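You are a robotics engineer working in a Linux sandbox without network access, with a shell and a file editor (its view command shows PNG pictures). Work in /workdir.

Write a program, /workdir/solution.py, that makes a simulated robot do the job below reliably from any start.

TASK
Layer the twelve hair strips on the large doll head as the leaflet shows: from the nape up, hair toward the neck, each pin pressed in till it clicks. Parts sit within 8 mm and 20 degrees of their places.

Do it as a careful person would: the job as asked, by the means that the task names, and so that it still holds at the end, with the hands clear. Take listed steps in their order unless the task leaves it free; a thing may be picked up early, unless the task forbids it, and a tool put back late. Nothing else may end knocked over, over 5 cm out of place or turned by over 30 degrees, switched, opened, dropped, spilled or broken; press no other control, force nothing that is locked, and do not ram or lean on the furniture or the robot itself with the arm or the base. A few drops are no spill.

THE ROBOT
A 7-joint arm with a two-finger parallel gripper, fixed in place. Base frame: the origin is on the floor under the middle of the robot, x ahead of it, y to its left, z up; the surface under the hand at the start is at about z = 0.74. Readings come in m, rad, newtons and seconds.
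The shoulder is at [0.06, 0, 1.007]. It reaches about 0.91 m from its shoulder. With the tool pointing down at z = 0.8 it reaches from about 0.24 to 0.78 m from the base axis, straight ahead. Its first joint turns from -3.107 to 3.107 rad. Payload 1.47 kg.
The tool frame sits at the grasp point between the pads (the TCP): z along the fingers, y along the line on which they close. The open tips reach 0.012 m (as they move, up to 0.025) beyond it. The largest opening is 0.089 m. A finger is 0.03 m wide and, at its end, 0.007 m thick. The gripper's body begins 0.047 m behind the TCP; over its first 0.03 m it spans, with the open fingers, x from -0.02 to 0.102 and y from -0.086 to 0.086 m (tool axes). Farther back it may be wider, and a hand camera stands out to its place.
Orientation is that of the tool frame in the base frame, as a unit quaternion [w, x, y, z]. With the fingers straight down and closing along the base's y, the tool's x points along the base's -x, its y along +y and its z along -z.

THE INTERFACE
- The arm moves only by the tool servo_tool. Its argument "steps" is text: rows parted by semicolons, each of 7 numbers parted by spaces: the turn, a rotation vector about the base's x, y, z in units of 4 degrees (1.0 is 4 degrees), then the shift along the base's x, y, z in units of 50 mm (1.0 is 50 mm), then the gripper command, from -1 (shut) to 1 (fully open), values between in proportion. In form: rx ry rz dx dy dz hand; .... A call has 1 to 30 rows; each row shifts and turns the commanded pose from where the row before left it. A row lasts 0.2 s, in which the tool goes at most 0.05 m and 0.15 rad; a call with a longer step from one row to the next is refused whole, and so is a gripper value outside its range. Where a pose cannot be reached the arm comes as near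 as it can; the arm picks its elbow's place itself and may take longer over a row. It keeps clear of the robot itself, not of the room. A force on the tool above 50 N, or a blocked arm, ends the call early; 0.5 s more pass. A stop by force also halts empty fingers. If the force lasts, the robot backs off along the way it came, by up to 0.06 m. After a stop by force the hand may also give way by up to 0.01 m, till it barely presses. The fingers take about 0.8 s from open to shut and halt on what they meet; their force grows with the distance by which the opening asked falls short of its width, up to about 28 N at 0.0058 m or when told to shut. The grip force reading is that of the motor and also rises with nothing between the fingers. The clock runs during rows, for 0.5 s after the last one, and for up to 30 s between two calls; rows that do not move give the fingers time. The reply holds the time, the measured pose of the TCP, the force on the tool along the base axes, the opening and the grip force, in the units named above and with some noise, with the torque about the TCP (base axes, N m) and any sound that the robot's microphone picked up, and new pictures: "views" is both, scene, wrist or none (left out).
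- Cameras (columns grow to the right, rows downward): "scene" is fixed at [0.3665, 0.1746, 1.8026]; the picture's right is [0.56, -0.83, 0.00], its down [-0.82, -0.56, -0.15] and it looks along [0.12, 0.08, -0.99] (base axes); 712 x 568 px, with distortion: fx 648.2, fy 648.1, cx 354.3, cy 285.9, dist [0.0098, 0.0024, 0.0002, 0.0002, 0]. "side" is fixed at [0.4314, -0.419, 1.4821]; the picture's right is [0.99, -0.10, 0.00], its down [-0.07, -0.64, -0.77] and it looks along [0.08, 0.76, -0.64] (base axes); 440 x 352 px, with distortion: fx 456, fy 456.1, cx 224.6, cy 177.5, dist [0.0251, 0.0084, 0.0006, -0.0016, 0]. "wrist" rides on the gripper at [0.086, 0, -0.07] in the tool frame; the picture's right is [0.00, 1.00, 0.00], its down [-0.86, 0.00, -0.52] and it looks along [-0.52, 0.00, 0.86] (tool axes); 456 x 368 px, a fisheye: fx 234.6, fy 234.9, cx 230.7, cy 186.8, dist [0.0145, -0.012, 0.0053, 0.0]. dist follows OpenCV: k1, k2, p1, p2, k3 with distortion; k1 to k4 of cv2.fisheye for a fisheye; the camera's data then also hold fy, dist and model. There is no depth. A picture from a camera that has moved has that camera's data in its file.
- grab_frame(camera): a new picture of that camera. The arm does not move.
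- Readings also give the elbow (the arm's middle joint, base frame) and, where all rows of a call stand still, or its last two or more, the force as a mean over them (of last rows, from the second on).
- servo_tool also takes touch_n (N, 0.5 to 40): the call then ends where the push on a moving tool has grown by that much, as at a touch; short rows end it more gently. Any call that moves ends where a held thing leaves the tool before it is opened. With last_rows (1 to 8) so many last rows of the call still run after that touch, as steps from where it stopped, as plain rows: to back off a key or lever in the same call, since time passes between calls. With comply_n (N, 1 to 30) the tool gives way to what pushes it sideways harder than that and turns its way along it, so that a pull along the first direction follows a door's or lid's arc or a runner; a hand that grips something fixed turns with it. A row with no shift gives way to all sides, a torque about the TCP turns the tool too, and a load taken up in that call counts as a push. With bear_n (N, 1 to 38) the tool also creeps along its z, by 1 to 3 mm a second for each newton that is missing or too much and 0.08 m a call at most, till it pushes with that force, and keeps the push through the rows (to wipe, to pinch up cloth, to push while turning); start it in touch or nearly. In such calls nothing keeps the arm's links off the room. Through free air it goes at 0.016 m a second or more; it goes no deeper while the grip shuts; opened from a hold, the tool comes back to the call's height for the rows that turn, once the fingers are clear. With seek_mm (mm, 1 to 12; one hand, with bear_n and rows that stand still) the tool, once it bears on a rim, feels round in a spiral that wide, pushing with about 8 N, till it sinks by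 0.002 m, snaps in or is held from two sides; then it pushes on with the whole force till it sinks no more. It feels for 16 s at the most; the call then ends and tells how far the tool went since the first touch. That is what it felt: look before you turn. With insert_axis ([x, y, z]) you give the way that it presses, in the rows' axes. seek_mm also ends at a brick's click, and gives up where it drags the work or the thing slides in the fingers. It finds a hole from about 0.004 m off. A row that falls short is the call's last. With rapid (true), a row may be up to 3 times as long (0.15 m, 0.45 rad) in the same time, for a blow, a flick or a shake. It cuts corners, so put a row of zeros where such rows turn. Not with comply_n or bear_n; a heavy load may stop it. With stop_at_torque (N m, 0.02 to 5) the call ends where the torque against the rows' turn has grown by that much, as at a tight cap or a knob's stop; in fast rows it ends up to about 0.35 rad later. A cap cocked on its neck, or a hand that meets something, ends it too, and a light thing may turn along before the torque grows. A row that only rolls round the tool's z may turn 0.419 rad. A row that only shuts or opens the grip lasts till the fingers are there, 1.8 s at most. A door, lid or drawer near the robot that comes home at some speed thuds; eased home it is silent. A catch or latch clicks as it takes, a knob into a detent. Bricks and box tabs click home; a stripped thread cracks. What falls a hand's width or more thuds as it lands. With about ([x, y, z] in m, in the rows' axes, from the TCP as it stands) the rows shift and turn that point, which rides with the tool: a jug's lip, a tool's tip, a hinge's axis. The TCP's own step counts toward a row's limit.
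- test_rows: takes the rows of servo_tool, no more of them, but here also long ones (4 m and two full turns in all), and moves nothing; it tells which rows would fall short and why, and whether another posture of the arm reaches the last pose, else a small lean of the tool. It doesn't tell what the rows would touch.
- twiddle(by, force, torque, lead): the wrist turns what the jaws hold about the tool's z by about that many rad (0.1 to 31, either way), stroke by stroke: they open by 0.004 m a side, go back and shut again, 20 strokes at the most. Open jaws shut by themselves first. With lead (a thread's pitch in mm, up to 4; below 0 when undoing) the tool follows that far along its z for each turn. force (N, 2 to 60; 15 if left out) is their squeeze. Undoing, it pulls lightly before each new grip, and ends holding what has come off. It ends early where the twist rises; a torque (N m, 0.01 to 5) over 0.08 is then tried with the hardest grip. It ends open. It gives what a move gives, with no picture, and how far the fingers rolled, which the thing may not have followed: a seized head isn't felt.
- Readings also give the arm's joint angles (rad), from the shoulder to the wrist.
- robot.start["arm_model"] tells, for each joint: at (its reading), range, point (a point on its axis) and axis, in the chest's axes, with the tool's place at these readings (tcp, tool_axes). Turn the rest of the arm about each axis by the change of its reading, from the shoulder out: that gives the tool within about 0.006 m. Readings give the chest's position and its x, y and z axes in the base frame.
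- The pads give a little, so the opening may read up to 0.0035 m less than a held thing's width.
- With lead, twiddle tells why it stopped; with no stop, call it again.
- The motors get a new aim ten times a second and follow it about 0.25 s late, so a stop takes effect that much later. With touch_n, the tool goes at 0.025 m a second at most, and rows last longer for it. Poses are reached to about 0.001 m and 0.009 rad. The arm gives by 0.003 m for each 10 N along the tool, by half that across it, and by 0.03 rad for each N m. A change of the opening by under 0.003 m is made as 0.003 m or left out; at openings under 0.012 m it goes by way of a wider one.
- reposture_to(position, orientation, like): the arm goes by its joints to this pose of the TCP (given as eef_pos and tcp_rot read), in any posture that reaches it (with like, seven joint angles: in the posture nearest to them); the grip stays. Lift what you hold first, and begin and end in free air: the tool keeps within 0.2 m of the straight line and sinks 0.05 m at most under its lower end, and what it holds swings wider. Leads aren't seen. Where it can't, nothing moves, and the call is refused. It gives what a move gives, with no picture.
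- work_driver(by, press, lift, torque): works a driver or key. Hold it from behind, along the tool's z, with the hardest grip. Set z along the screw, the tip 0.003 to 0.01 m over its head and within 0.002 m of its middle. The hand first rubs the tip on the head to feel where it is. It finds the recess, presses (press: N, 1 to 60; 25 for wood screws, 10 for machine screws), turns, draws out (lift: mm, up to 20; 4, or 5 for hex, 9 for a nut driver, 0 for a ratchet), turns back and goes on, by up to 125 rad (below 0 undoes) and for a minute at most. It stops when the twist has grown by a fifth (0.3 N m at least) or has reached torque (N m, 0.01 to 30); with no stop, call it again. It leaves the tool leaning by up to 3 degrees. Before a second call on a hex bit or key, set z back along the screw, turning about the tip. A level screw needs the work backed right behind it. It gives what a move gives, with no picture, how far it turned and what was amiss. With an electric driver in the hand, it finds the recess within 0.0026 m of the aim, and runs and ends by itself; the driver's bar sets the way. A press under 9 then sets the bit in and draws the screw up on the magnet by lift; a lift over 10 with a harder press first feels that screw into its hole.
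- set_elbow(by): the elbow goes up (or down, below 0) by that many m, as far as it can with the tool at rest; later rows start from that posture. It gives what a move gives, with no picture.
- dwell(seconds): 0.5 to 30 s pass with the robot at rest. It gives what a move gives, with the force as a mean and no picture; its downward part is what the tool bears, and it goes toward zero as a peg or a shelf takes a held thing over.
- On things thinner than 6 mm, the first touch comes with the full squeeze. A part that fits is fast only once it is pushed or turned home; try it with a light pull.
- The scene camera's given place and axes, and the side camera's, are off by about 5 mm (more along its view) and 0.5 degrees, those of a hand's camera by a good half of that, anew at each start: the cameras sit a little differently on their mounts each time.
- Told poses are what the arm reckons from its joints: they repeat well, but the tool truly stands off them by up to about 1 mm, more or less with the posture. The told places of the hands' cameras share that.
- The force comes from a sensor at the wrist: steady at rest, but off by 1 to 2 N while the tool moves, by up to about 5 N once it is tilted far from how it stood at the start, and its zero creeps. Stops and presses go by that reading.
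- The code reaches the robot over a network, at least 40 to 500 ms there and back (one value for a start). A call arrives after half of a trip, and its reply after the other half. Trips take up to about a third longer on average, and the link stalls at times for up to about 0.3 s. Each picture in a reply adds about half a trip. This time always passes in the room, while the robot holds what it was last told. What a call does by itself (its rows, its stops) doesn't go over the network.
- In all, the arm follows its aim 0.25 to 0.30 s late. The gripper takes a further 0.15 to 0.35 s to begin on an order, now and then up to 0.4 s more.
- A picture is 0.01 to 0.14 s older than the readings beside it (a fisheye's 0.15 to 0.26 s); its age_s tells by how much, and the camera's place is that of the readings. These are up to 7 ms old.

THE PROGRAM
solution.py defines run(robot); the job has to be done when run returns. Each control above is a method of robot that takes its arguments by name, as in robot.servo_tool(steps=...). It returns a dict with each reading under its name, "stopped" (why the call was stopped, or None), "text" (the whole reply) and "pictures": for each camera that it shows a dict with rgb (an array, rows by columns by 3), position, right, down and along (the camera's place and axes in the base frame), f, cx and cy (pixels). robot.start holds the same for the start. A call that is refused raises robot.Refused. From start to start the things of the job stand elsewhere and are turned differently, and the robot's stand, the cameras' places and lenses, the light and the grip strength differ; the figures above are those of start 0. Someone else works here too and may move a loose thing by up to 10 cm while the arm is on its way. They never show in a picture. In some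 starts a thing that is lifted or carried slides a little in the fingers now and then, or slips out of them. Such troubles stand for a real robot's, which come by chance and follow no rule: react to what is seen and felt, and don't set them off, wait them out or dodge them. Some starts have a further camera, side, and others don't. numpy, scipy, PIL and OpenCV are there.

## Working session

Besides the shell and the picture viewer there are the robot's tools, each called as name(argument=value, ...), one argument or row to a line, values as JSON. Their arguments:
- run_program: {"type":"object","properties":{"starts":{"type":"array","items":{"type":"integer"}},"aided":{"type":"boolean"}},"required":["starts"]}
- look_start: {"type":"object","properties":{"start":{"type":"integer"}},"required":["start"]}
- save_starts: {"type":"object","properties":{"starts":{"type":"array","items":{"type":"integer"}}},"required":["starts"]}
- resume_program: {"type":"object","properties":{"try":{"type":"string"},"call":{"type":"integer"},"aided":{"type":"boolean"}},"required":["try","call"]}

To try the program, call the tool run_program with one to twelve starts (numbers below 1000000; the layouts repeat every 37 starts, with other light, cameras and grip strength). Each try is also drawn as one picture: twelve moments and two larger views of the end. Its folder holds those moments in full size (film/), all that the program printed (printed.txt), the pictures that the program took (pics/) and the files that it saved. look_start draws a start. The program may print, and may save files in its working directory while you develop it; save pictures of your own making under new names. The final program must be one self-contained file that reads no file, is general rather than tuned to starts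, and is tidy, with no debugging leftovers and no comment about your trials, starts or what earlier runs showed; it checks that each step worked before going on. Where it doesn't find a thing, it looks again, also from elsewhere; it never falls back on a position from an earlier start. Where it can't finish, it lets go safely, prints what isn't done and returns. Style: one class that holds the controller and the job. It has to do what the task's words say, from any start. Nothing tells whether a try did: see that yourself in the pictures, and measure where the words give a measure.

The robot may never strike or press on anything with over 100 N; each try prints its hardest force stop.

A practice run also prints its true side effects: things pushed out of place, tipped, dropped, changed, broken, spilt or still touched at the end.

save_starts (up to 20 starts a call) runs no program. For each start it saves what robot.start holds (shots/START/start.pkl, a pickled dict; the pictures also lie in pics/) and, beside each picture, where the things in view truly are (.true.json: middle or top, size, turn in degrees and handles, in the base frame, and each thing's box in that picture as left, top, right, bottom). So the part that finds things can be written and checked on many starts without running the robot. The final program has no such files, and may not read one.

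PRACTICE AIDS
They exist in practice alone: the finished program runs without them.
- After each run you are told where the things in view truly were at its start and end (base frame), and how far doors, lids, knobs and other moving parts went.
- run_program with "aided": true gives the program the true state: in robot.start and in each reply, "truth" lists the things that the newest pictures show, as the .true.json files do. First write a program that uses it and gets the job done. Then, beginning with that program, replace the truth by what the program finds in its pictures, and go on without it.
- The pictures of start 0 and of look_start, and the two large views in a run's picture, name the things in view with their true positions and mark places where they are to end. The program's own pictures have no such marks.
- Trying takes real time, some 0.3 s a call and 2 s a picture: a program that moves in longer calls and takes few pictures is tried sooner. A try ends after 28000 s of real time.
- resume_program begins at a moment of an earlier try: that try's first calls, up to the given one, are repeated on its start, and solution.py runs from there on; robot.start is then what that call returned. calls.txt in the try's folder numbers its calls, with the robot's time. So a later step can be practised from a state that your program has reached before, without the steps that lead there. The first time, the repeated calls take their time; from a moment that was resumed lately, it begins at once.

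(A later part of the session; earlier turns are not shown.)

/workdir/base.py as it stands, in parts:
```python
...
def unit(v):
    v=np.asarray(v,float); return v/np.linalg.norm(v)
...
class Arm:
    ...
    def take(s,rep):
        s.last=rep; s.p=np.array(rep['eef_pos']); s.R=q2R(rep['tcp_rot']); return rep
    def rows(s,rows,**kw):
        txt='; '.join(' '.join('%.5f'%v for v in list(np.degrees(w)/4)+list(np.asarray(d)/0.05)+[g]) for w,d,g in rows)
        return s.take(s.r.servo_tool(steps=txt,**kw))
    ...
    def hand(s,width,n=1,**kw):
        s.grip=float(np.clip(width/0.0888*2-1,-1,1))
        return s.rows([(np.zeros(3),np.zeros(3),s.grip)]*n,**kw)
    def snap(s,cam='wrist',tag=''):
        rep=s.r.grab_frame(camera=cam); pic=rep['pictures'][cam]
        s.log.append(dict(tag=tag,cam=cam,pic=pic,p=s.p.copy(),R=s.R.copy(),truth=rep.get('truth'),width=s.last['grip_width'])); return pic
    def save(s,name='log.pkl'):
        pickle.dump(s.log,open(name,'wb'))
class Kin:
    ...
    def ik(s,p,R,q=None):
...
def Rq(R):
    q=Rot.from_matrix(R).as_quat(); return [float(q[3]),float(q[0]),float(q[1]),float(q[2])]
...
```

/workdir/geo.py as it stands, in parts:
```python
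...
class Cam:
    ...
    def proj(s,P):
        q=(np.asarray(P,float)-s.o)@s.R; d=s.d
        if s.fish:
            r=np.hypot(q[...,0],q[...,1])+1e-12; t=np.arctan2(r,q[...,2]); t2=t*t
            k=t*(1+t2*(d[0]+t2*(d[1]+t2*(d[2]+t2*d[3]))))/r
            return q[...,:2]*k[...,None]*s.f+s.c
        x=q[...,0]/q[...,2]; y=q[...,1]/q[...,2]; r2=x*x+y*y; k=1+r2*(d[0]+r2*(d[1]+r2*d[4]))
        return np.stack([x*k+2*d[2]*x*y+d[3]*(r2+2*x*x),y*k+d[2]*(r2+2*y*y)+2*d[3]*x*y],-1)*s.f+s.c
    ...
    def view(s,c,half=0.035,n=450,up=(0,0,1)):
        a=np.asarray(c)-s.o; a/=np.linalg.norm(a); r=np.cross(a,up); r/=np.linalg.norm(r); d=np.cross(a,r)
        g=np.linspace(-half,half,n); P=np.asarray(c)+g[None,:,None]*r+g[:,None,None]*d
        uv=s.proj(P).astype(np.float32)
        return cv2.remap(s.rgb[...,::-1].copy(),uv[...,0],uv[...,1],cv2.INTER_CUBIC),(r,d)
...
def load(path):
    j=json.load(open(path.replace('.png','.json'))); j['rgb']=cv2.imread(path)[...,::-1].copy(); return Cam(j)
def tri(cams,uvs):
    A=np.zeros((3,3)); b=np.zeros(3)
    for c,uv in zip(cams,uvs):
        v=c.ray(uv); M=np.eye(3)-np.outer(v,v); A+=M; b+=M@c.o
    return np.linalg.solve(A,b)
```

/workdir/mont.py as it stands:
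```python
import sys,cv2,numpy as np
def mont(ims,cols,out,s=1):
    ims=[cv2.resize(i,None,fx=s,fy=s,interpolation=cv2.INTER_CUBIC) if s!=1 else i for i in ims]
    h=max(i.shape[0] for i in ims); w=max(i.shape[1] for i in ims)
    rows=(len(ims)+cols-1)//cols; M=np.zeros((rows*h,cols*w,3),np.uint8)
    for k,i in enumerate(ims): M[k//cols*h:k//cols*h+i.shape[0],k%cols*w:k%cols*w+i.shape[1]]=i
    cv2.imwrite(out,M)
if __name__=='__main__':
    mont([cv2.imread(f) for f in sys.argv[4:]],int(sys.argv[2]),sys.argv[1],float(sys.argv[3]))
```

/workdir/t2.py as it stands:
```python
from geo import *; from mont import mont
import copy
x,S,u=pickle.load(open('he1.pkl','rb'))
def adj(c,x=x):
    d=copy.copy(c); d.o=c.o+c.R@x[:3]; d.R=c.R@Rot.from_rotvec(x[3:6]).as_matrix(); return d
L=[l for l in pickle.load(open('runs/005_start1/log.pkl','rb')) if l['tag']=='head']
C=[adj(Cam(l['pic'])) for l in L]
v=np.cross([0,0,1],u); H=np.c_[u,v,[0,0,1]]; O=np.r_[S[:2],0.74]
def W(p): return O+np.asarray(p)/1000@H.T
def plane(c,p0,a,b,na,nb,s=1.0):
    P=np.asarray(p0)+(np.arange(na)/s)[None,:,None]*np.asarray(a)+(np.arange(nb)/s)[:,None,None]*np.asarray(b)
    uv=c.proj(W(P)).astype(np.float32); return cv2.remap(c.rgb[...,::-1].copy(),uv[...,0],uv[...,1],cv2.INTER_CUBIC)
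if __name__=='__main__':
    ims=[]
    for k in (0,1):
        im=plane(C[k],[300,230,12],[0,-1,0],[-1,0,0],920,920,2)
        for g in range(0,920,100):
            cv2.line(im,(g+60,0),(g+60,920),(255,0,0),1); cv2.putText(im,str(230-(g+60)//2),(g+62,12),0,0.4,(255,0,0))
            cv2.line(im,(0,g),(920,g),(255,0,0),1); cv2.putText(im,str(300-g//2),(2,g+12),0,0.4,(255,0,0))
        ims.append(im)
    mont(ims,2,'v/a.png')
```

View /workdir/v/a.png

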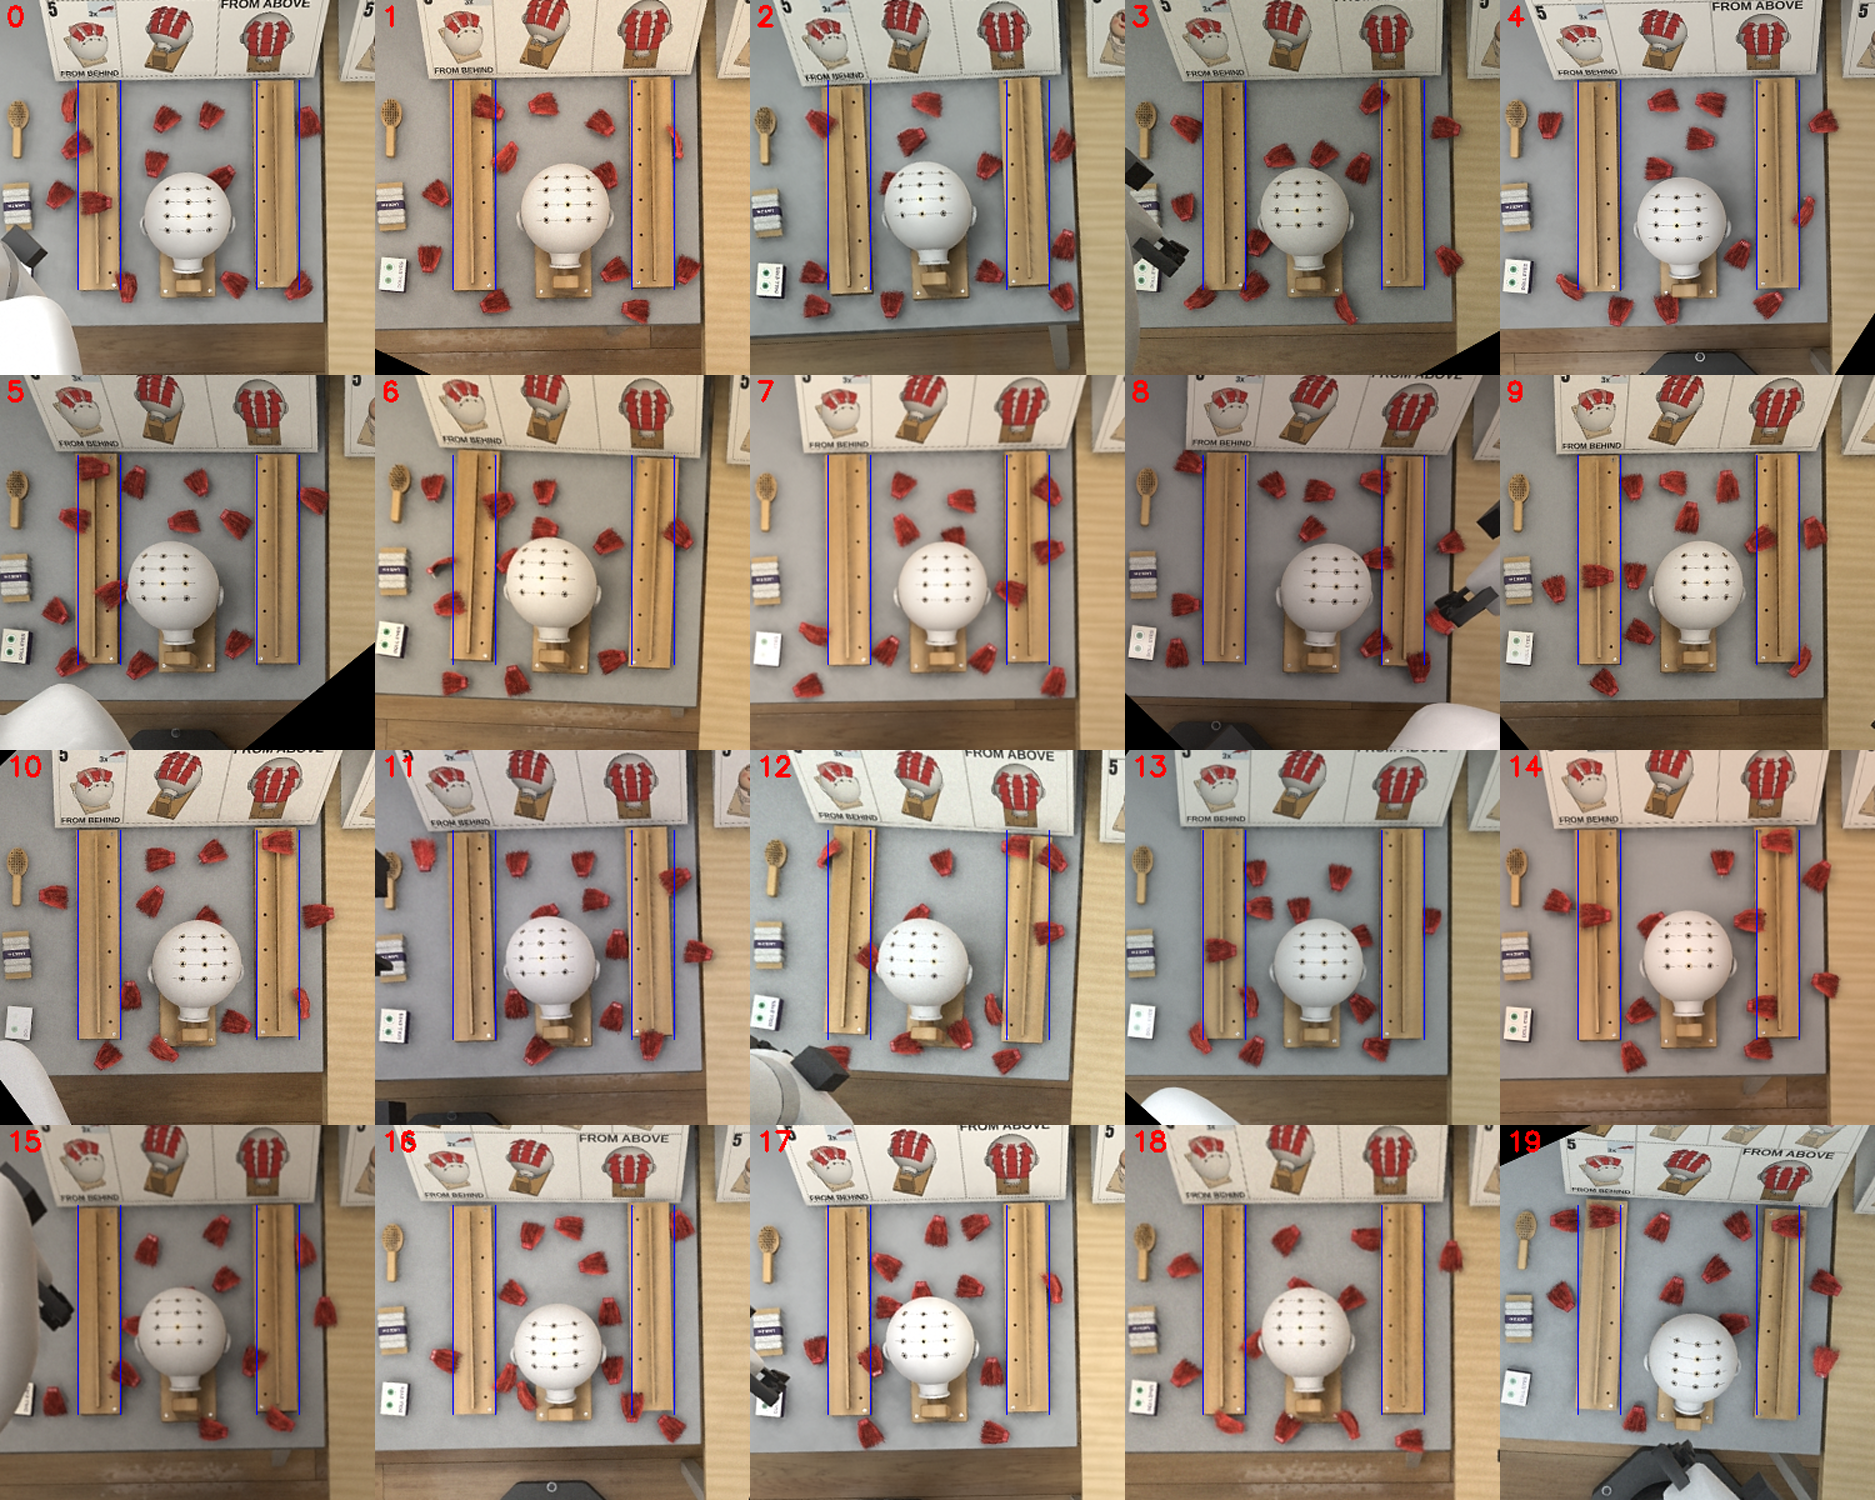

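```bash
cd /workdir && cat > t4.py <<'E'
from geo import *; from mont import mont
from t2 import adj
ks='05 07 09 13 15 19 21 25 31 33 37 39'.split()
C=[adj(load(f'runs/004_start1/pics/0{k}_wrist.png')) for k in ks]
def red(rgb):
    f=cv2.GaussianBlur(rgb.astype(np.float32),(0,0),0.6); return (f[...,0]-f[...,1])/(f[...,0]+f[...,1]+12)
c0=np.array([0.245,0.475,0.744])
a=np.radians(130); X=np.array([np.cos(a),np.sin(a),0]); Y=np.array([np.sin(a),-np.cos(a),0]); Z=np.array([0,0,1.])
t=np.radians(18); Yb=Y*np.cos(t)-Z*np.sin(t); Zb=Z*np.cos(t)+Y*np.sin(t)
gx=np.arange(-20,20.1,0.4); gy=np.arange(-28,30,0.4); gz=np.arange(-14,16,0.4)
G=np.stack(np.meshgrid(gx,gy,gz,indexing='ij'),-1)/1000
P=c0+G@np.array([X,Yb,Zb])
V=[]
for c in C:
    uv=c.proj(P).astype(np.float32).reshape(len(gx),-1,2); V.append(cv2.remap(red(c.rgb),uv[...,0],uv[...,1],cv2.INTER_LINEAR).reshape(P.shape[:3]))
V=np.sort(np.array(V),0)[1]
def show(A,g0,g1):
    im=cv2.applyColorMap(np.clip(A*500,0,255).astype(np.uint8),cv2.COLORMAP_JET)[::-1]; im=cv2.resize(im,None,fx=4,fy=4,interpolation=cv2.INTER_LINEAR)
    for v in range(-30,31,5):
        cv2.line(im,(int((v-g0[0])*10)+2,0),(int((v-g0[0])*10)+2,900),(255,255,255) if v==0 else (120,120,120)); y=im.shape[0]-int((v-g1[0])*10)-2; cv2.line(im,(0,y),(900,y),(255,255,255) if v==0 else (120,120,120))
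    return im
ims=[show(V.max(2),gy,gx)]+[show(V[np.abs(gx-x).argmin()].T,gy,gz) for x in (0,-6,6,-12,12)]+[show(V[:,np.abs(gy-y).argmin()].T,gx,gz) for y in (-19,-10,0,8,14,20)]
mont(ims,3,'v/a.png')
mont([cv2.applyColorMap(np.clip(red(C[k].rgb)*400,0,255).astype(np.uint8),cv2.COLORMAP_JET) for k in (3,4)],2,'v/b.png',2)
E
python3 t4.py
```

```text
(no output)
```

View /workdir/v/a.png

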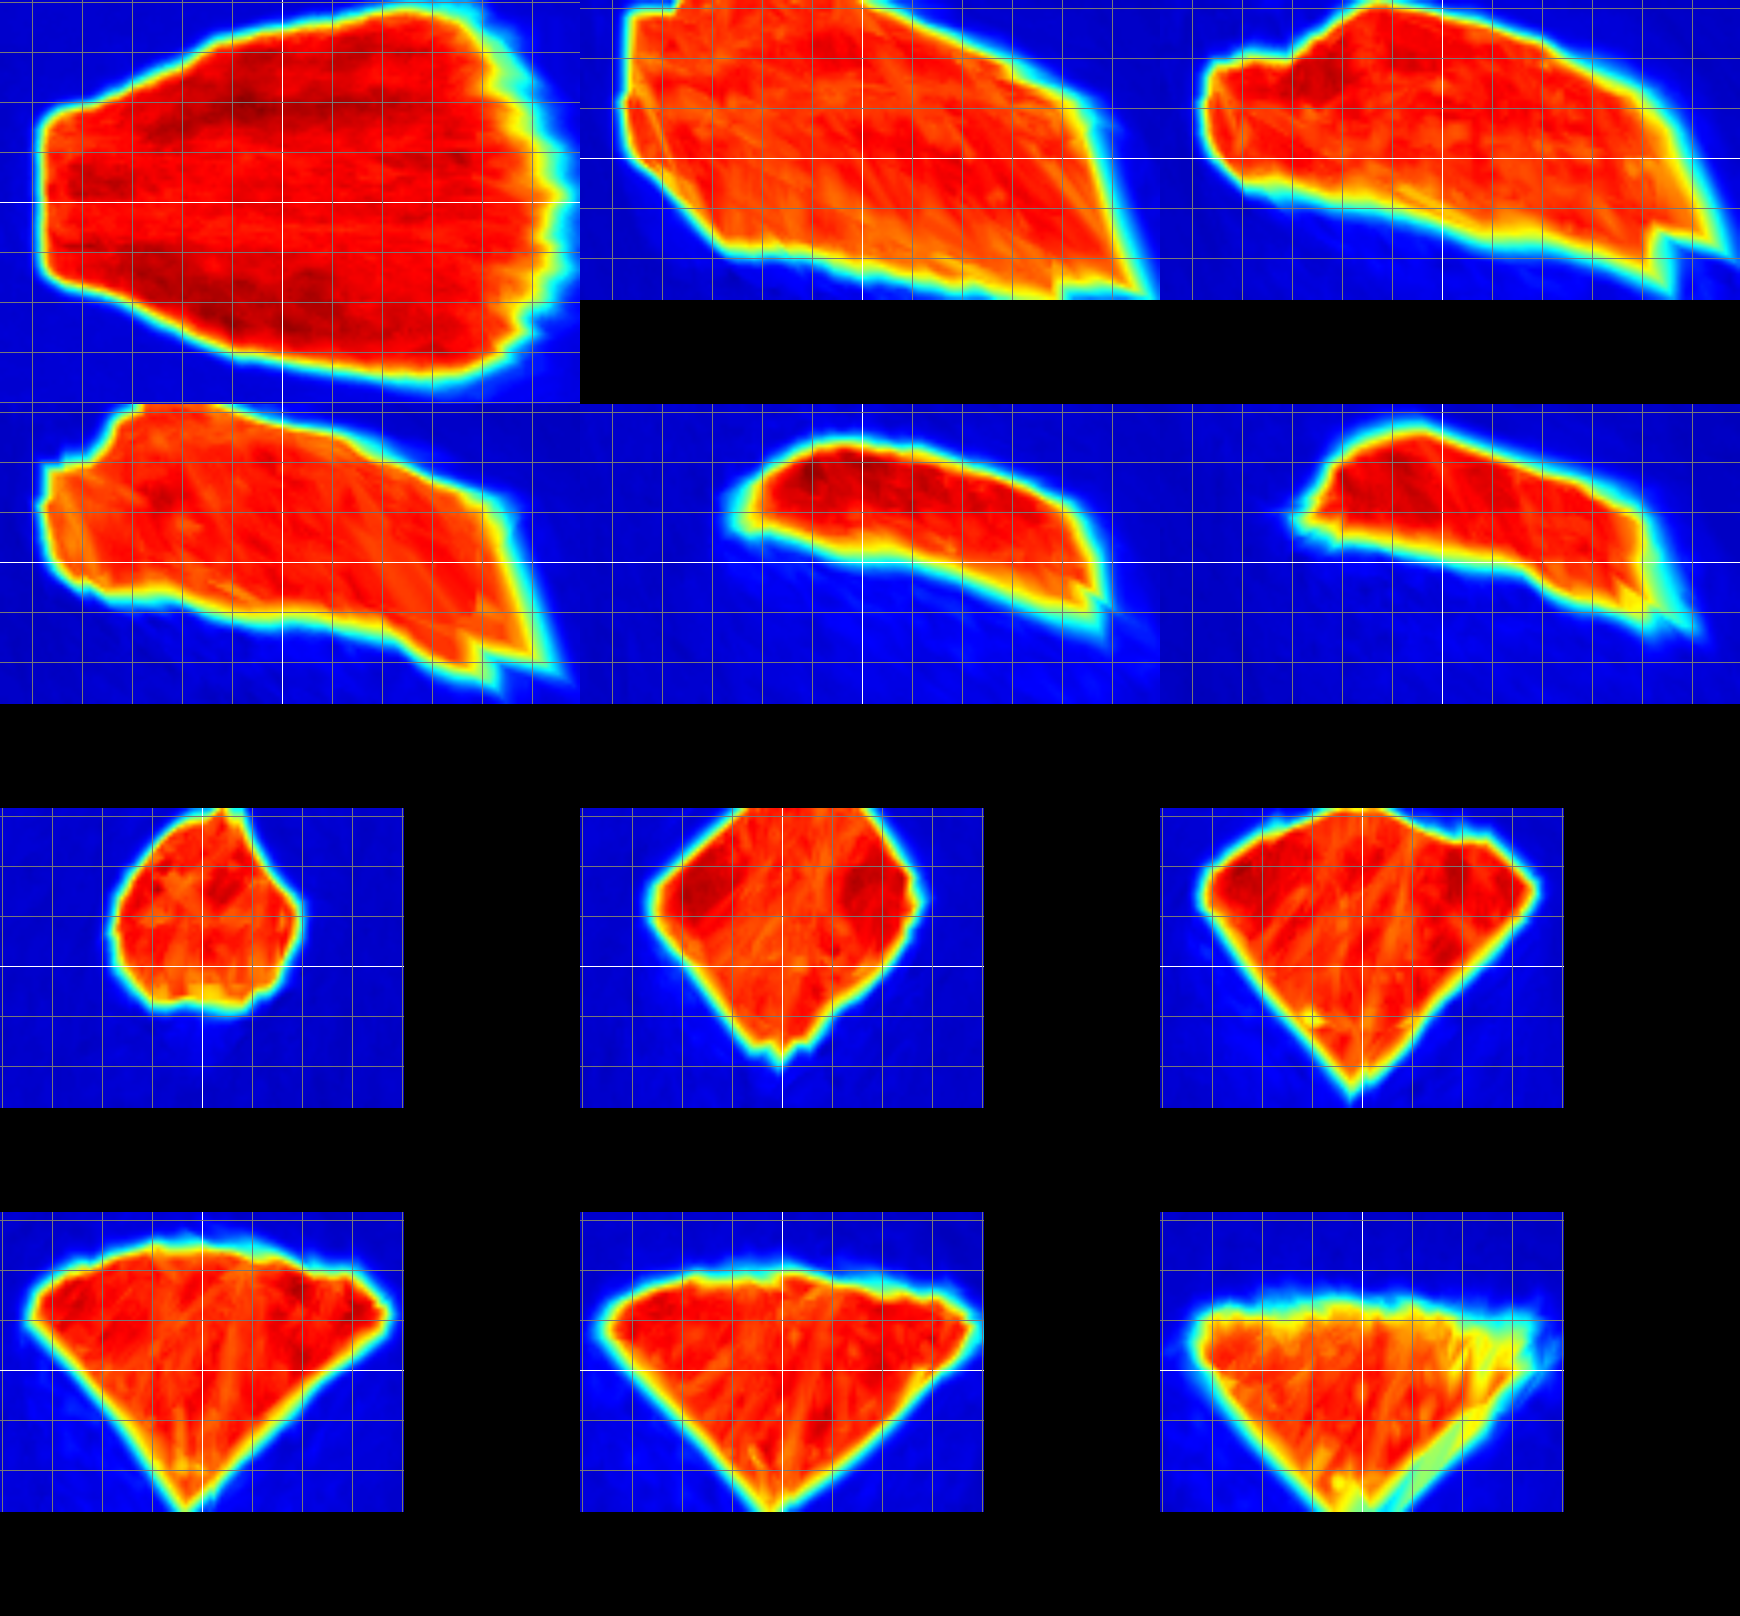

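```bash
cd /workdir && cat > t5.py <<'E'
from geo import *; from mont import mont
from t2 import adj
ks='05 07 09 13 15 19 21 25 31 33 37 39'.split()
C0={k:load(f'runs/004_start1/pics/0{k}_wrist.png') for k in ks}
c=np.array([0.245,0.475,0.748])
def px(k,x,y):
    _,(r,d)=C0[k].view(c); return C0[k].proj(c+r*(x/449-0.5)*0.07+d*(y/449-0.5)*0.07)
c0=np.array([0.245,0.475,0.744])
a=np.radians(130); X=np.array([np.cos(a),np.sin(a),0]); Y=np.array([np.sin(a),-np.cos(a),0]); Z=np.array([0,0,1.])
t=np.radians(18); Yb=Y*np.cos(t)-Z*np.sin(t); Zb=Z*np.cos(t)+Y*np.sin(t); B=np.c_[X,Yb,Zb]
P=tri([adj(C0[k]) for k in ('13','07','19')],[px('13',228,342),px('07',335,319),px('19',134,308)]); print(P,(P-c0)@B*1000)
ims=[]
for k in '05 07 13 15 19 25 31 33'.split():
    cam=adj(C0[k]); o=c0+B@[0,-0.017,0.001]; im,(r,d)=cam.view(o,0.018,450); im=(255*(im/255.)**0.7).astype(np.uint8)
    def pj(p):
        p=c0+B@(np.array(p)/1000); ax=o-cam.o; s=(ax@ax)/((p-cam.o)@ax); q=cam.o+(p-cam.o)*s-o; return int((q@r/0.036+0.5)*449),int((q@d/0.036+0.5)*449)
    V=[(x,y,z) for x in (-8,8) for y in (-23,-14) for z in (1,9)]
    for i in range(8):
        for j in range(i):
            if bin(i^j).count('1')==1: cv2.line(im,pj(V[i]),pj(V[j]),(255,255,0),1)
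    cv2.line(im,pj((0,-18.5,1)),pj((0,-18.5,-10.5)),(0,255,0),1)
    ims.append(im)
mont(ims,4,'v/a.png')
L=pickle.load(open('runs/005_start1/log.pkl','rb'))
mont([(255*(l['pic']['rgb'][190:,60:400,::-1]/255.)**0.45).astype(np.uint8) for l in [L[13],L[15],L[17],L[20]]],2,'v/b.png',2.6)
E
python3 t5.py
```

```text
[0.2282 0.4611 0.7408] [  0.154  -19.6768  -9.7978]
```

View /workdir/v/a.png

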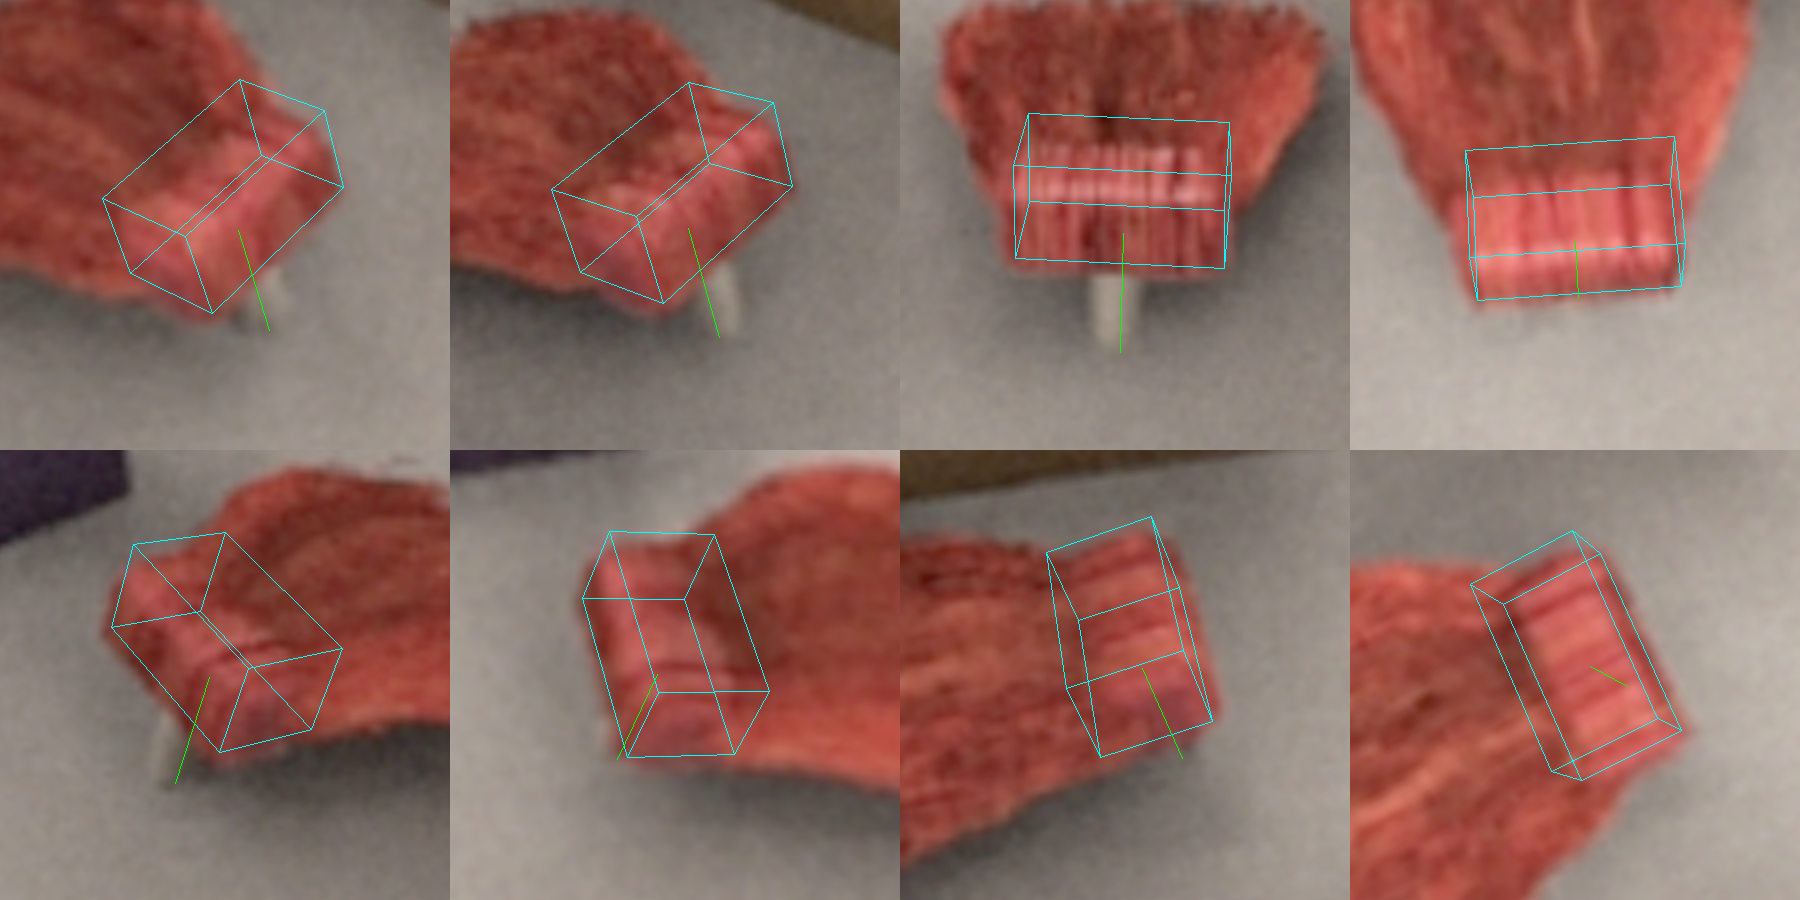

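View /workdir/v/b.png

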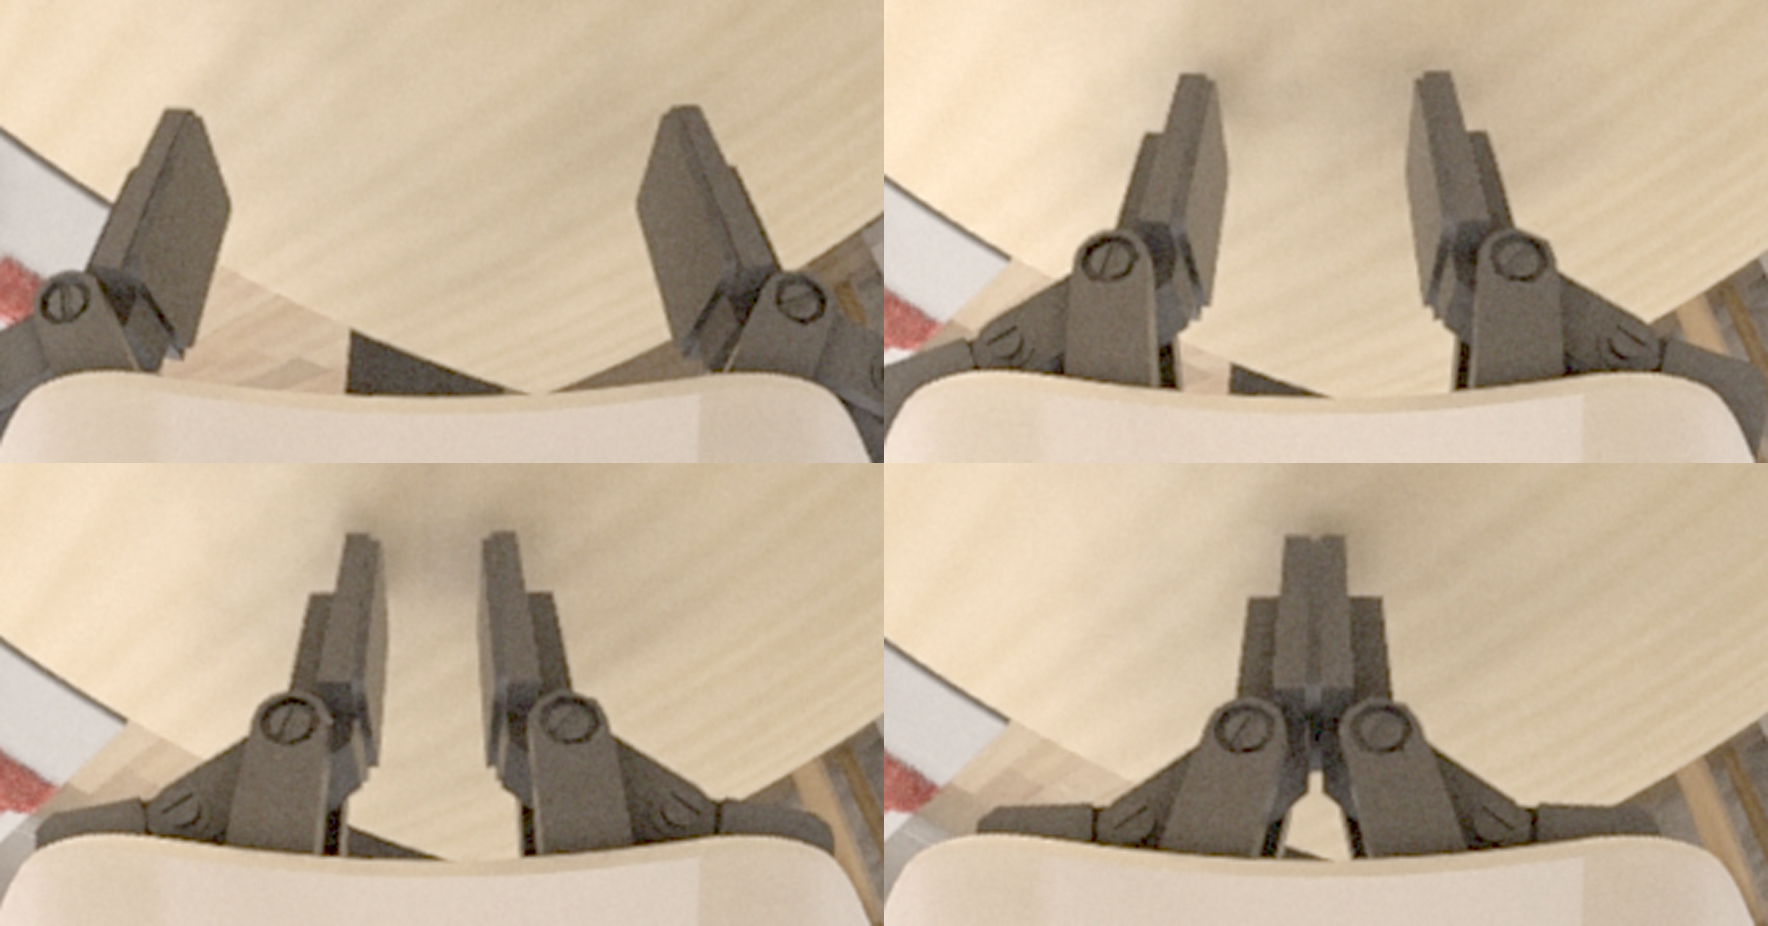

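```bash
cd /workdir && cat >> base.py <<'E'
class Arm2(Arm):
    def __init__(s,robot):
        super().__init__(robot); s.cp=s.p.copy(); s.cR=s.R.copy(); s.K=Kin(robot.start)
    def move(s,p=None,R=None,v=0.04,w=0.13,hold=0,**kw):
        p=s.cp if p is None else np.asarray(p,float); R=s.cR if R is None else R
        while True:
            p0=s.cp.copy(); d=p-s.cp; rv=Rot.from_matrix(R@s.cR.T).as_rotvec()
            n=max(1,int(np.ceil(max(np.linalg.norm(d)/v,np.linalg.norm(rv)/w))))
            m=min(n,30-hold)
            rep=s.rows([(rv/n,d/n,s.grip)]*m+[(np.zeros(3),np.zeros(3),s.grip)]*(hold if m==n else 0),**kw)
            f=m/n
            if rep['stopped'] and np.linalg.norm(d)>1e-6: f=float(np.clip((s.p-p0)@d/(d@d),0,1))
            s.cp=p0+d*f; s.cR=Rot.from_rotvec(rv*f).as_matrix()@s.cR
            if m==n or rep['stopped']: return rep
    def rp(s,p,R):
        q,e=s.K.ik(np.array(p),R)
        r=s.take(s.r.reposture_to(position=list(map(float,p)),orientation=Rq(R),like=list(map(float,q)))); s.cp=np.array(p,float); s.cR=R.copy(); return r
    def err(s): return np.r_[(s.p-s.cp)*1000,np.degrees(Rot.from_matrix(s.R@s.cR.T).as_rotvec())].round(2)
def T(R,p):
    M=np.eye(4); M[:3,:3]=R; M[:3,3]=p; return M
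def inv(M): return np.linalg.inv(M)
def holeT(S,yaw,k):
    ax=np.array([np.cos(np.radians(18)),0,np.sin(np.radians(18))]); up=np.array([-ax[2],0,ax[0]])
    pol=np.radians([100,82,64,46][k//3]); az=(k%3-1)*0.03075/(0.065*np.sin(pol))
    n=np.cos(pol)*ax+np.sin(pol)*(np.cos(az)*up+np.sin(az)*np.array([0,1,0])); y=unit(-ax+n*(n@ax))
    H=Rot.from_euler('z',yaw,degrees=True).as_matrix()
    return T(H@np.c_[np.cross(y,n),y,n],np.asarray(S)+H@n*0.065)
def stdT(c,yaw):
    a=np.radians(yaw); X=np.array([np.cos(a),np.sin(a),0]); Y=np.array([np.sin(a),-np.cos(a),0]); Z=np.array([0,0,1.])
    t=np.radians(18); Yb=Y*np.cos(t)-Z*np.sin(t); Zb=Z*np.cos(t)+Y*np.sin(t)
    return T(np.c_[-X,Yb,Zb],np.asarray(c)-Yb*0.0195)
def graspT(delta,cy=0.0035,cz=0.001):
    R=np.array([[0,-1,0],[-1,0,0],[0,0,-1.]]).T@Rot.from_euler('y',-delta,degrees=True).as_matrix()
    return T(R,np.array([0,cy,cz])-R@[-0.015,0,0.0253])
def up(M,d): return M@T(np.eye(3),[0,0,d])
E
cat > body.py <<'E'
def run(robot):
    a=Arm2(robot)
    def go(M,**k): return a.move(M[:3,3],M[:3,:3],**k)
    def say(t,r): print(t,r['stopped'],a.err(),'w',r['grip_width'],r['grip_force'],'F',r['wrist_force'],r.get('mean force'),[l for l in r['text'].split('\n') if ':' not in l or 'sound' in l or 'click' in l])
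    S=stdT([0.245,0.475,0.744],130); print(np.linalg.det(S[:3,:3])); G=graspT(0); M=S@G; print(M)
    a.rp(M[:3,3]+[0,0,0.15],M[:3,:3]); print(a.last['joint angles'])
    for d in (0.0005,0.0005,0.0005,-0.0002,-0.0002,0.002,0.005,-0.005,0.01,-0.01,0,0):
        r=a.move(a.cp+[d,0,0],hold=0); print(d,a.err())
    a.hand(0.028)
    say('pre',go(up(M,-0.03),hold=1)); a.snap(tag='pre')
    say('at',go(M,v=0.01,hold=1)); a.snap(tag='at')
    say('shut',a.hand(0.0)); say('shut',a.hand(0.0,n=2)); a.snap(tag='shut')
    say('lift',a.move(a.cp+[0,0,0.2],hold=1)); a.snap(tag='lift')
    H=holeT([0.4322,0.3588,0.826],45.5,1)
    M=up(H,0.08)@G; a.move(np.r_[a.cp[:2],1.02]); say('rp',a.rp(M[:3,3],M[:3,:3])); print(a.last['joint angles'])
    say('near',go(up(H,0.014)@G,hold=1)); a.snap(tag='near')
    def depth(): return ((inv(H)@T(a.R,a.p)@inv(G))[:3,3]*1000).round(2)
    r=go(up(H,-0.003)@G,v=0.001,touch_n=3); say('touch',r); print(depth()); a.snap(tag='touch')
    for i in range(10):
        r=a.move(a.cp-H[:3,2]*0.001,hold=2); say('push',r); print(depth(),np.array(r['mean force'])@H[:3,:3])
        if np.linalg.norm(r['mean force'])>22: break
    a.snap(tag='pushed'); print(r['text'])
    a.save()
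E
cat base.py body.py > solution.py
```

```text
(no output)
```

run_program(
  starts=[1],
)

```text
start 1: the program ran to its end; ended at 44 s after 40 calls; force stops 0; side effects: wig strip is still touched; picture: runs/006_start1/film.png
truly, at the start (base frame, m): pinned hair strip middle [0.483, 0.571, 0.751], turned -158.0 degrees; pinned hair strip middle [0.549, 0.516, 0.744], turned 61.0 degrees; pinned hair strip middle [0.449, 0.501, 0.748], turned -82.0 degrees; pinned hair strip middle [0.245, 0.475, 0.744], turned 130.0 degrees; pinned hair strip middle [0.329, 0.537, 0.744], turned 174.0 degrees; pinned hair strip middle [0.267, 0.352, 0.744], turned 67.0 degrees; pinned hair strip middle [0.65, 0.321, 0.75], turned 156.0 degrees; pinned hair strip middle [0.437, 0.248, 0.744], turned 75.0 degrees; pinned hair strip middle [0.416, 0.181, 0.744], turned 35.0 degrees; pinned hair strip middle [0.518, 0.166, 0.744], turned 107.0 degrees; pinned hair strip middle [0.593, 0.426, 0.744], turned 175.0 degrees; pinned hair strip middle [0.538, 0.363, 0.744], turned 162.0 degrees; doll eye box middle [0.187, 0.499, 0.748], turned 39.0 degrees; teal mailer right front ear middle [0.046, 0.631, 0.741], turned to -0.0 degrees (shut 90.0, open 0.0); lace card middle [0.264, 0.578, 0.748], turned 48.0 degrees; teal mailer right inner wall middle [0.179, 0.634, 0.741], turned to 0.0 degrees (shut 90.0, open 0.0)
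truly, at the end (base frame, m): pinned hair strip middle [0.483, 0.571, 0.751], turned -158.0 degrees; pinned hair strip middle [0.549, 0.516, 0.744], turned 61.0 degrees; pinned hair strip middle [0.449, 0.501, 0.748], turned -82.0 degrees; pinned hair strip middle [0.399, 0.325, 0.876], turned -45.0 degrees; pinned hair strip middle [0.329, 0.537, 0.744], turned 174.0 degrees; pinned hair strip middle [0.267, 0.352, 0.744], turned 67.0 degrees; pinned hair strip middle [0.65, 0.321, 0.75], turned 156.0 degrees; pinned hair strip middle [0.437, 0.248, 0.744], turned 75.0 degrees; pinned hair strip middle [0.416, 0.181, 0.744], turned 35.0 degrees; pinned hair strip middle [0.518, 0.166, 0.744], turned 107.0 degrees; pinned hair strip middle [0.593, 0.426, 0.744], turned 175.0 degrees; pinned hair strip middle [0.538, 0.363, 0.744], turned 162.0 degrees; doll eye box middle [0.187, 0.499, 0.748], turned 39.0 degrees; lace card middle [0.264, 0.578, 0.748], turned 48.0 degrees; leaflet middle [0.67, 0.597, 0.873], turned -45.0 degrees; cracked eye middle [0.665, 0.113, 0.757], turned -45.0 degrees
truly, parts that move: teal mailer right front ear turns from 90 (shut) to 0 (open) degrees: -0 at the start, -0 to -0 on the way, -0 at the end; teal mailer right inner wall turns from 90 (shut) to 0 (open) degrees: 0 at the start, 0 to 0 on the way, 0 at the end; teal mailer right wall top turns from 90 (shut) to 0 (open) degrees: 0 at the start, 0 to 0 on the way, 0 at the end
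 []
rp None [ 0.25 -0.28 -0.05 -0.08 -0.02  0.06] w 0.0179 27.6 F [0.0, 0.5, 0.1] None []
[0.712, -0.384, 0.047, 2.566, 0.07, 0.475, -0.089]
near None [ 0.13 -0.08  0.13 -0.14  0.05  0.21] w 0.0179 28.7 F [-0.1, 0.4, 0.1] None []
touch stopped in row 13: the force on the tool changed by as much as was asked; the commanded pose now lies on the row's line, as far along as the tool got [ 0.68  1.    0.63 -0.08 -0.02  0.06] w 0.0179 28.1 F [0.7, 1.4, 0.9] None []
[ 0.19 -1.32  3.81]
push None [ 0.25  0.47  1.42 -0.08 -0.02  0.06] w 0.0179 27.8 F [1.5, 2.5, 1.9] [1.17, 2.17, 1.79] []
[ 0.12 -1.09  3.82] [ 0.6865 -2.931   0.4689]
push None [ 0.32  0.43  1.6  -0.08 -0.02  0.06] w 0.0179 27.8 F [0.9, 1.7, 3.3] [0.84, 1.65, 3.3] []
[ 0.04 -1.2   2.97] [ 0.5574 -3.1082  2.0848]
push None [ 0.09  0.3   2.38 -0.08 -0.02  0.06] w 0.0179 28.2 F [-0.1, 0.8, 4.6] [0.1, 0.84, 4.42] []
[ 0.11 -1.34  2.78] [ 0.5174 -2.666   3.5884]
push None [-0.04  0.06  2.86 -0.08 -0.02  0.06] w 0.0179 27.9 F [-0.3, 0.6, 5.3] [-0.37, 0.48, 5.36] []
[ 0.04 -1.34  2.33] [ 0.6003 -2.5897  4.6936]
push None [-0.37 -0.27  3.45 -0.08 -0.02  0.06] w 0.0179 27.7 F [-0.9, -0.1, 6.1] [-0.91, 0.01, 6.15] []
[ 0.04 -1.2   2.07] [ 0.6561 -2.3304  5.7262]
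push None [-0.5  -0.51  4.33 -0.15  0.07  0.17] w 0.0179 27.9 F [-3.1, -1.5, 8.5] [-3.16, -1.45, 8.39] []
[-0.02 -1.33  1.99] [ 1.2376 -1.0701  8.9333]
push None [-0.73 -0.84  5.11 -0.15  0.07  0.17] w 0.0179 27.8 F [-4.0, -2.3, 10.0] [-4.1, -2.23, 10.11] []
[-0.09 -1.35  1.87] [ 1.3613 -0.8046 11.0225]
push None [-0.86 -0.98  5.6  -0.23  0.04  0.04] w 0.0179 27.8 F [-4.1, -3.9, 11.2] [-4.07, -3.72, 11.29] []
[-0.14 -1.39  1.39] [ 0.2955 -0.4388 12.5534]
push None [-1.18 -1.21  6.48 -0.23  0.04  0.04] w 0.0179 27.4 F [-4.7, -4.5, 11.9] [-4.51, -4.37, 11.93] []
[-0.07 -1.46  1.36] [ 0.1538 -0.0576 13.4809]
push None [-1.41 -1.15  6.66 -0.23  0.04  0.04] w 0.0179 28.4 F [-6.5, -5.2, 13.3] [-6.14, -4.98, 13.26] []
[ 0.14 -1.44  0.57] [ 0.8888  0.7109 15.3959]
clock: 44.2
eef_pos: [0.4099, 0.3364, 0.9132]
tcp_rot: [-0.092, 0.895, 0.376, 0.222]
wrist_force: [-6.5, -5.2, 13.3]
mean force: [-6.14, -4.98, 13.26]
moment: [-0.18, 0.18, -0.01]
grip_width: 0.0179
grip_force: 28.4
joint angles: [0.709, -0.108, 0.061, 2.534, 0.073, 0.232, -0.091]
elbow: [0.073, 0.0161, 1.3041]
joints allow a turn about the tool's z of: [3.316, -3.142]
chest position: [-0.0003, -0.0003, 1.0069]
chest axes: [[1.0, 0.0, 0.0003], [0.0, 1.0, 0.0003], [-0.0003, -0.0003, 1.0]]
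heard: snap
```

```bash
cd /workdir; head -26 runs/006_start1/printed.txt; cat runs/006_start1/calls.txt | tail -22; cat > ml.py <<'E'
import sys,pickle,cv2,numpy as np
from mont import mont
L=pickle.load(open(sys.argv[1]+'/log.pkl','rb')); a,b=int(sys.argv[2]),int(sys.argv[3]); x0,y0,x1,y1=map(int,sys.argv[4:8]); s=float(sys.argv[8]); cols=int(sys.argv[9])
ims=[]
for k,l in list(enumerate(L))[a:b]:
    im=cv2.resize((255*(l['pic']['rgb'][y0:y1,x0:x1,::-1]/255.)**0.75).astype(np.uint8),None,fx=s,fy=s,interpolation=cv2.INTER_CUBIC); cv2.putText(im,f"{k} {l['tag']}",(4,16),0,0.55,(255,0,0),2); ims.append(im)
mont(ims,cols,'v/a.png')
E
python3 ml.py runs/006_start1 0 7 160 150 300 290 3.3 4
```

```text
1.0
[[-0.7286 -0.6428 -0.2367  0.2286]
 [-0.6113  0.766  -0.1986  0.4613]
 [ 0.309   0.     -0.9511  0.7786]
 [ 0.      0.      0.      1.    ]]
[1.176, 0.333, -0.024, 1.695, 0.145, 1.403, -2.735]
0.0005 [-0.14 -0.07  0.11 -0.16 -0.05  0.05]
0.0005 [-0.64  0.03  0.11 -0.16 -0.05  0.05]
0.0005 [-0.24  0.43  0.01 -0.16 -0.05  0.05]
-0.0002 [-0.14  0.43  0.11 -0.16 -0.05  0.05]
-0.0002 [ 0.06  0.43  0.11 -0.16 -0.05  0.05]
0.002 [ 0.06 -0.07  0.01 -0.12 -0.16  0.06]
0.005 [-0.34  0.43  0.01 -0.16 -0.05  0.05]
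-0.005 [ 0.36 -0.17 -0.09 -0.12 -0.16  0.06]
0.01 [-0.14 -0.07  0.21 -0.16 -0.05  0.05]
-0.01 [ 0.36 -0.17 -0.19 -0.13 -0.17 -0.05]
0 [-0.14  0.03 -0.29 -0.16 -0.05  0.05]
0 [-0.14  0.03 -0.29 -0.16 -0.05  0.05]
pre None [ 0.16  0.37 -0.12 -0.16 -0.05  0.05] w 0.028 0.0 F [-0.4, -0.3, 0.4] None []
at None [-0.14 -0.37 -0.19 -0.16 -0.05  0.05] w 0.028 0.0 F [0.3, 0.0, 0.1] None []
shut None [-0.04 -0.37 -0.19 -0.16 -0.05  0.05] w 0.0179 28.1 F [0.3, 0.1, 0.2] [0.24, 0.01, 0.12] []
shut None [-0.04 -0.37 -0.09 -0.16 -0.05  0.05] w 0.0179 27.8 F [0.2, -0.1, 0.1] [0.23, 0.01, 0.13] []
lift None [ 0.36 -0.37  0.01 -0.16 -0.05  0.05] w 0.0179 28.3 F [0.1, 0.1, 0.0] None []
rp None [ 0.25 -0.28 -0.05 -0.08 -0.02  0.06] w 0.0179 27.6 F [0.0, 0.5, 0.1] None []
[0.712, -0.384, 0.047, 2.566, 0.07, 0.475, -0.089]
near None [ 0.13 -0.08  0.13 -0.14  0.05  0.21] w 0.0179 28.7 F [-0.1, 0.4, 0.1] None []
19 18.7 s servo_tool
20 19.8 s servo_tool
21 19.9 s grab_frame
22 21.8 s servo_tool
23 21.9 s grab_frame
24 23.0 s servo_tool
25 26.9 s reposture_to
26 28.1 s servo_tool
27 28.2 s grab_frame
28 31.5 s servo_tool
29 31.6 s grab_frame
30 32.9 s servo_tool
31 34.2 s servo_tool
32 35.4 s servo_tool
33 36.7 s servo_tool
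34 37.9 s servo_tool
35 39.2 s servo_tool
36 40.4 s servo_tool
37 41.7 s servo_tool
38 42.9 s servo_tool
39 44.2 s servo_tool
40 44.3 s grab_frame
```

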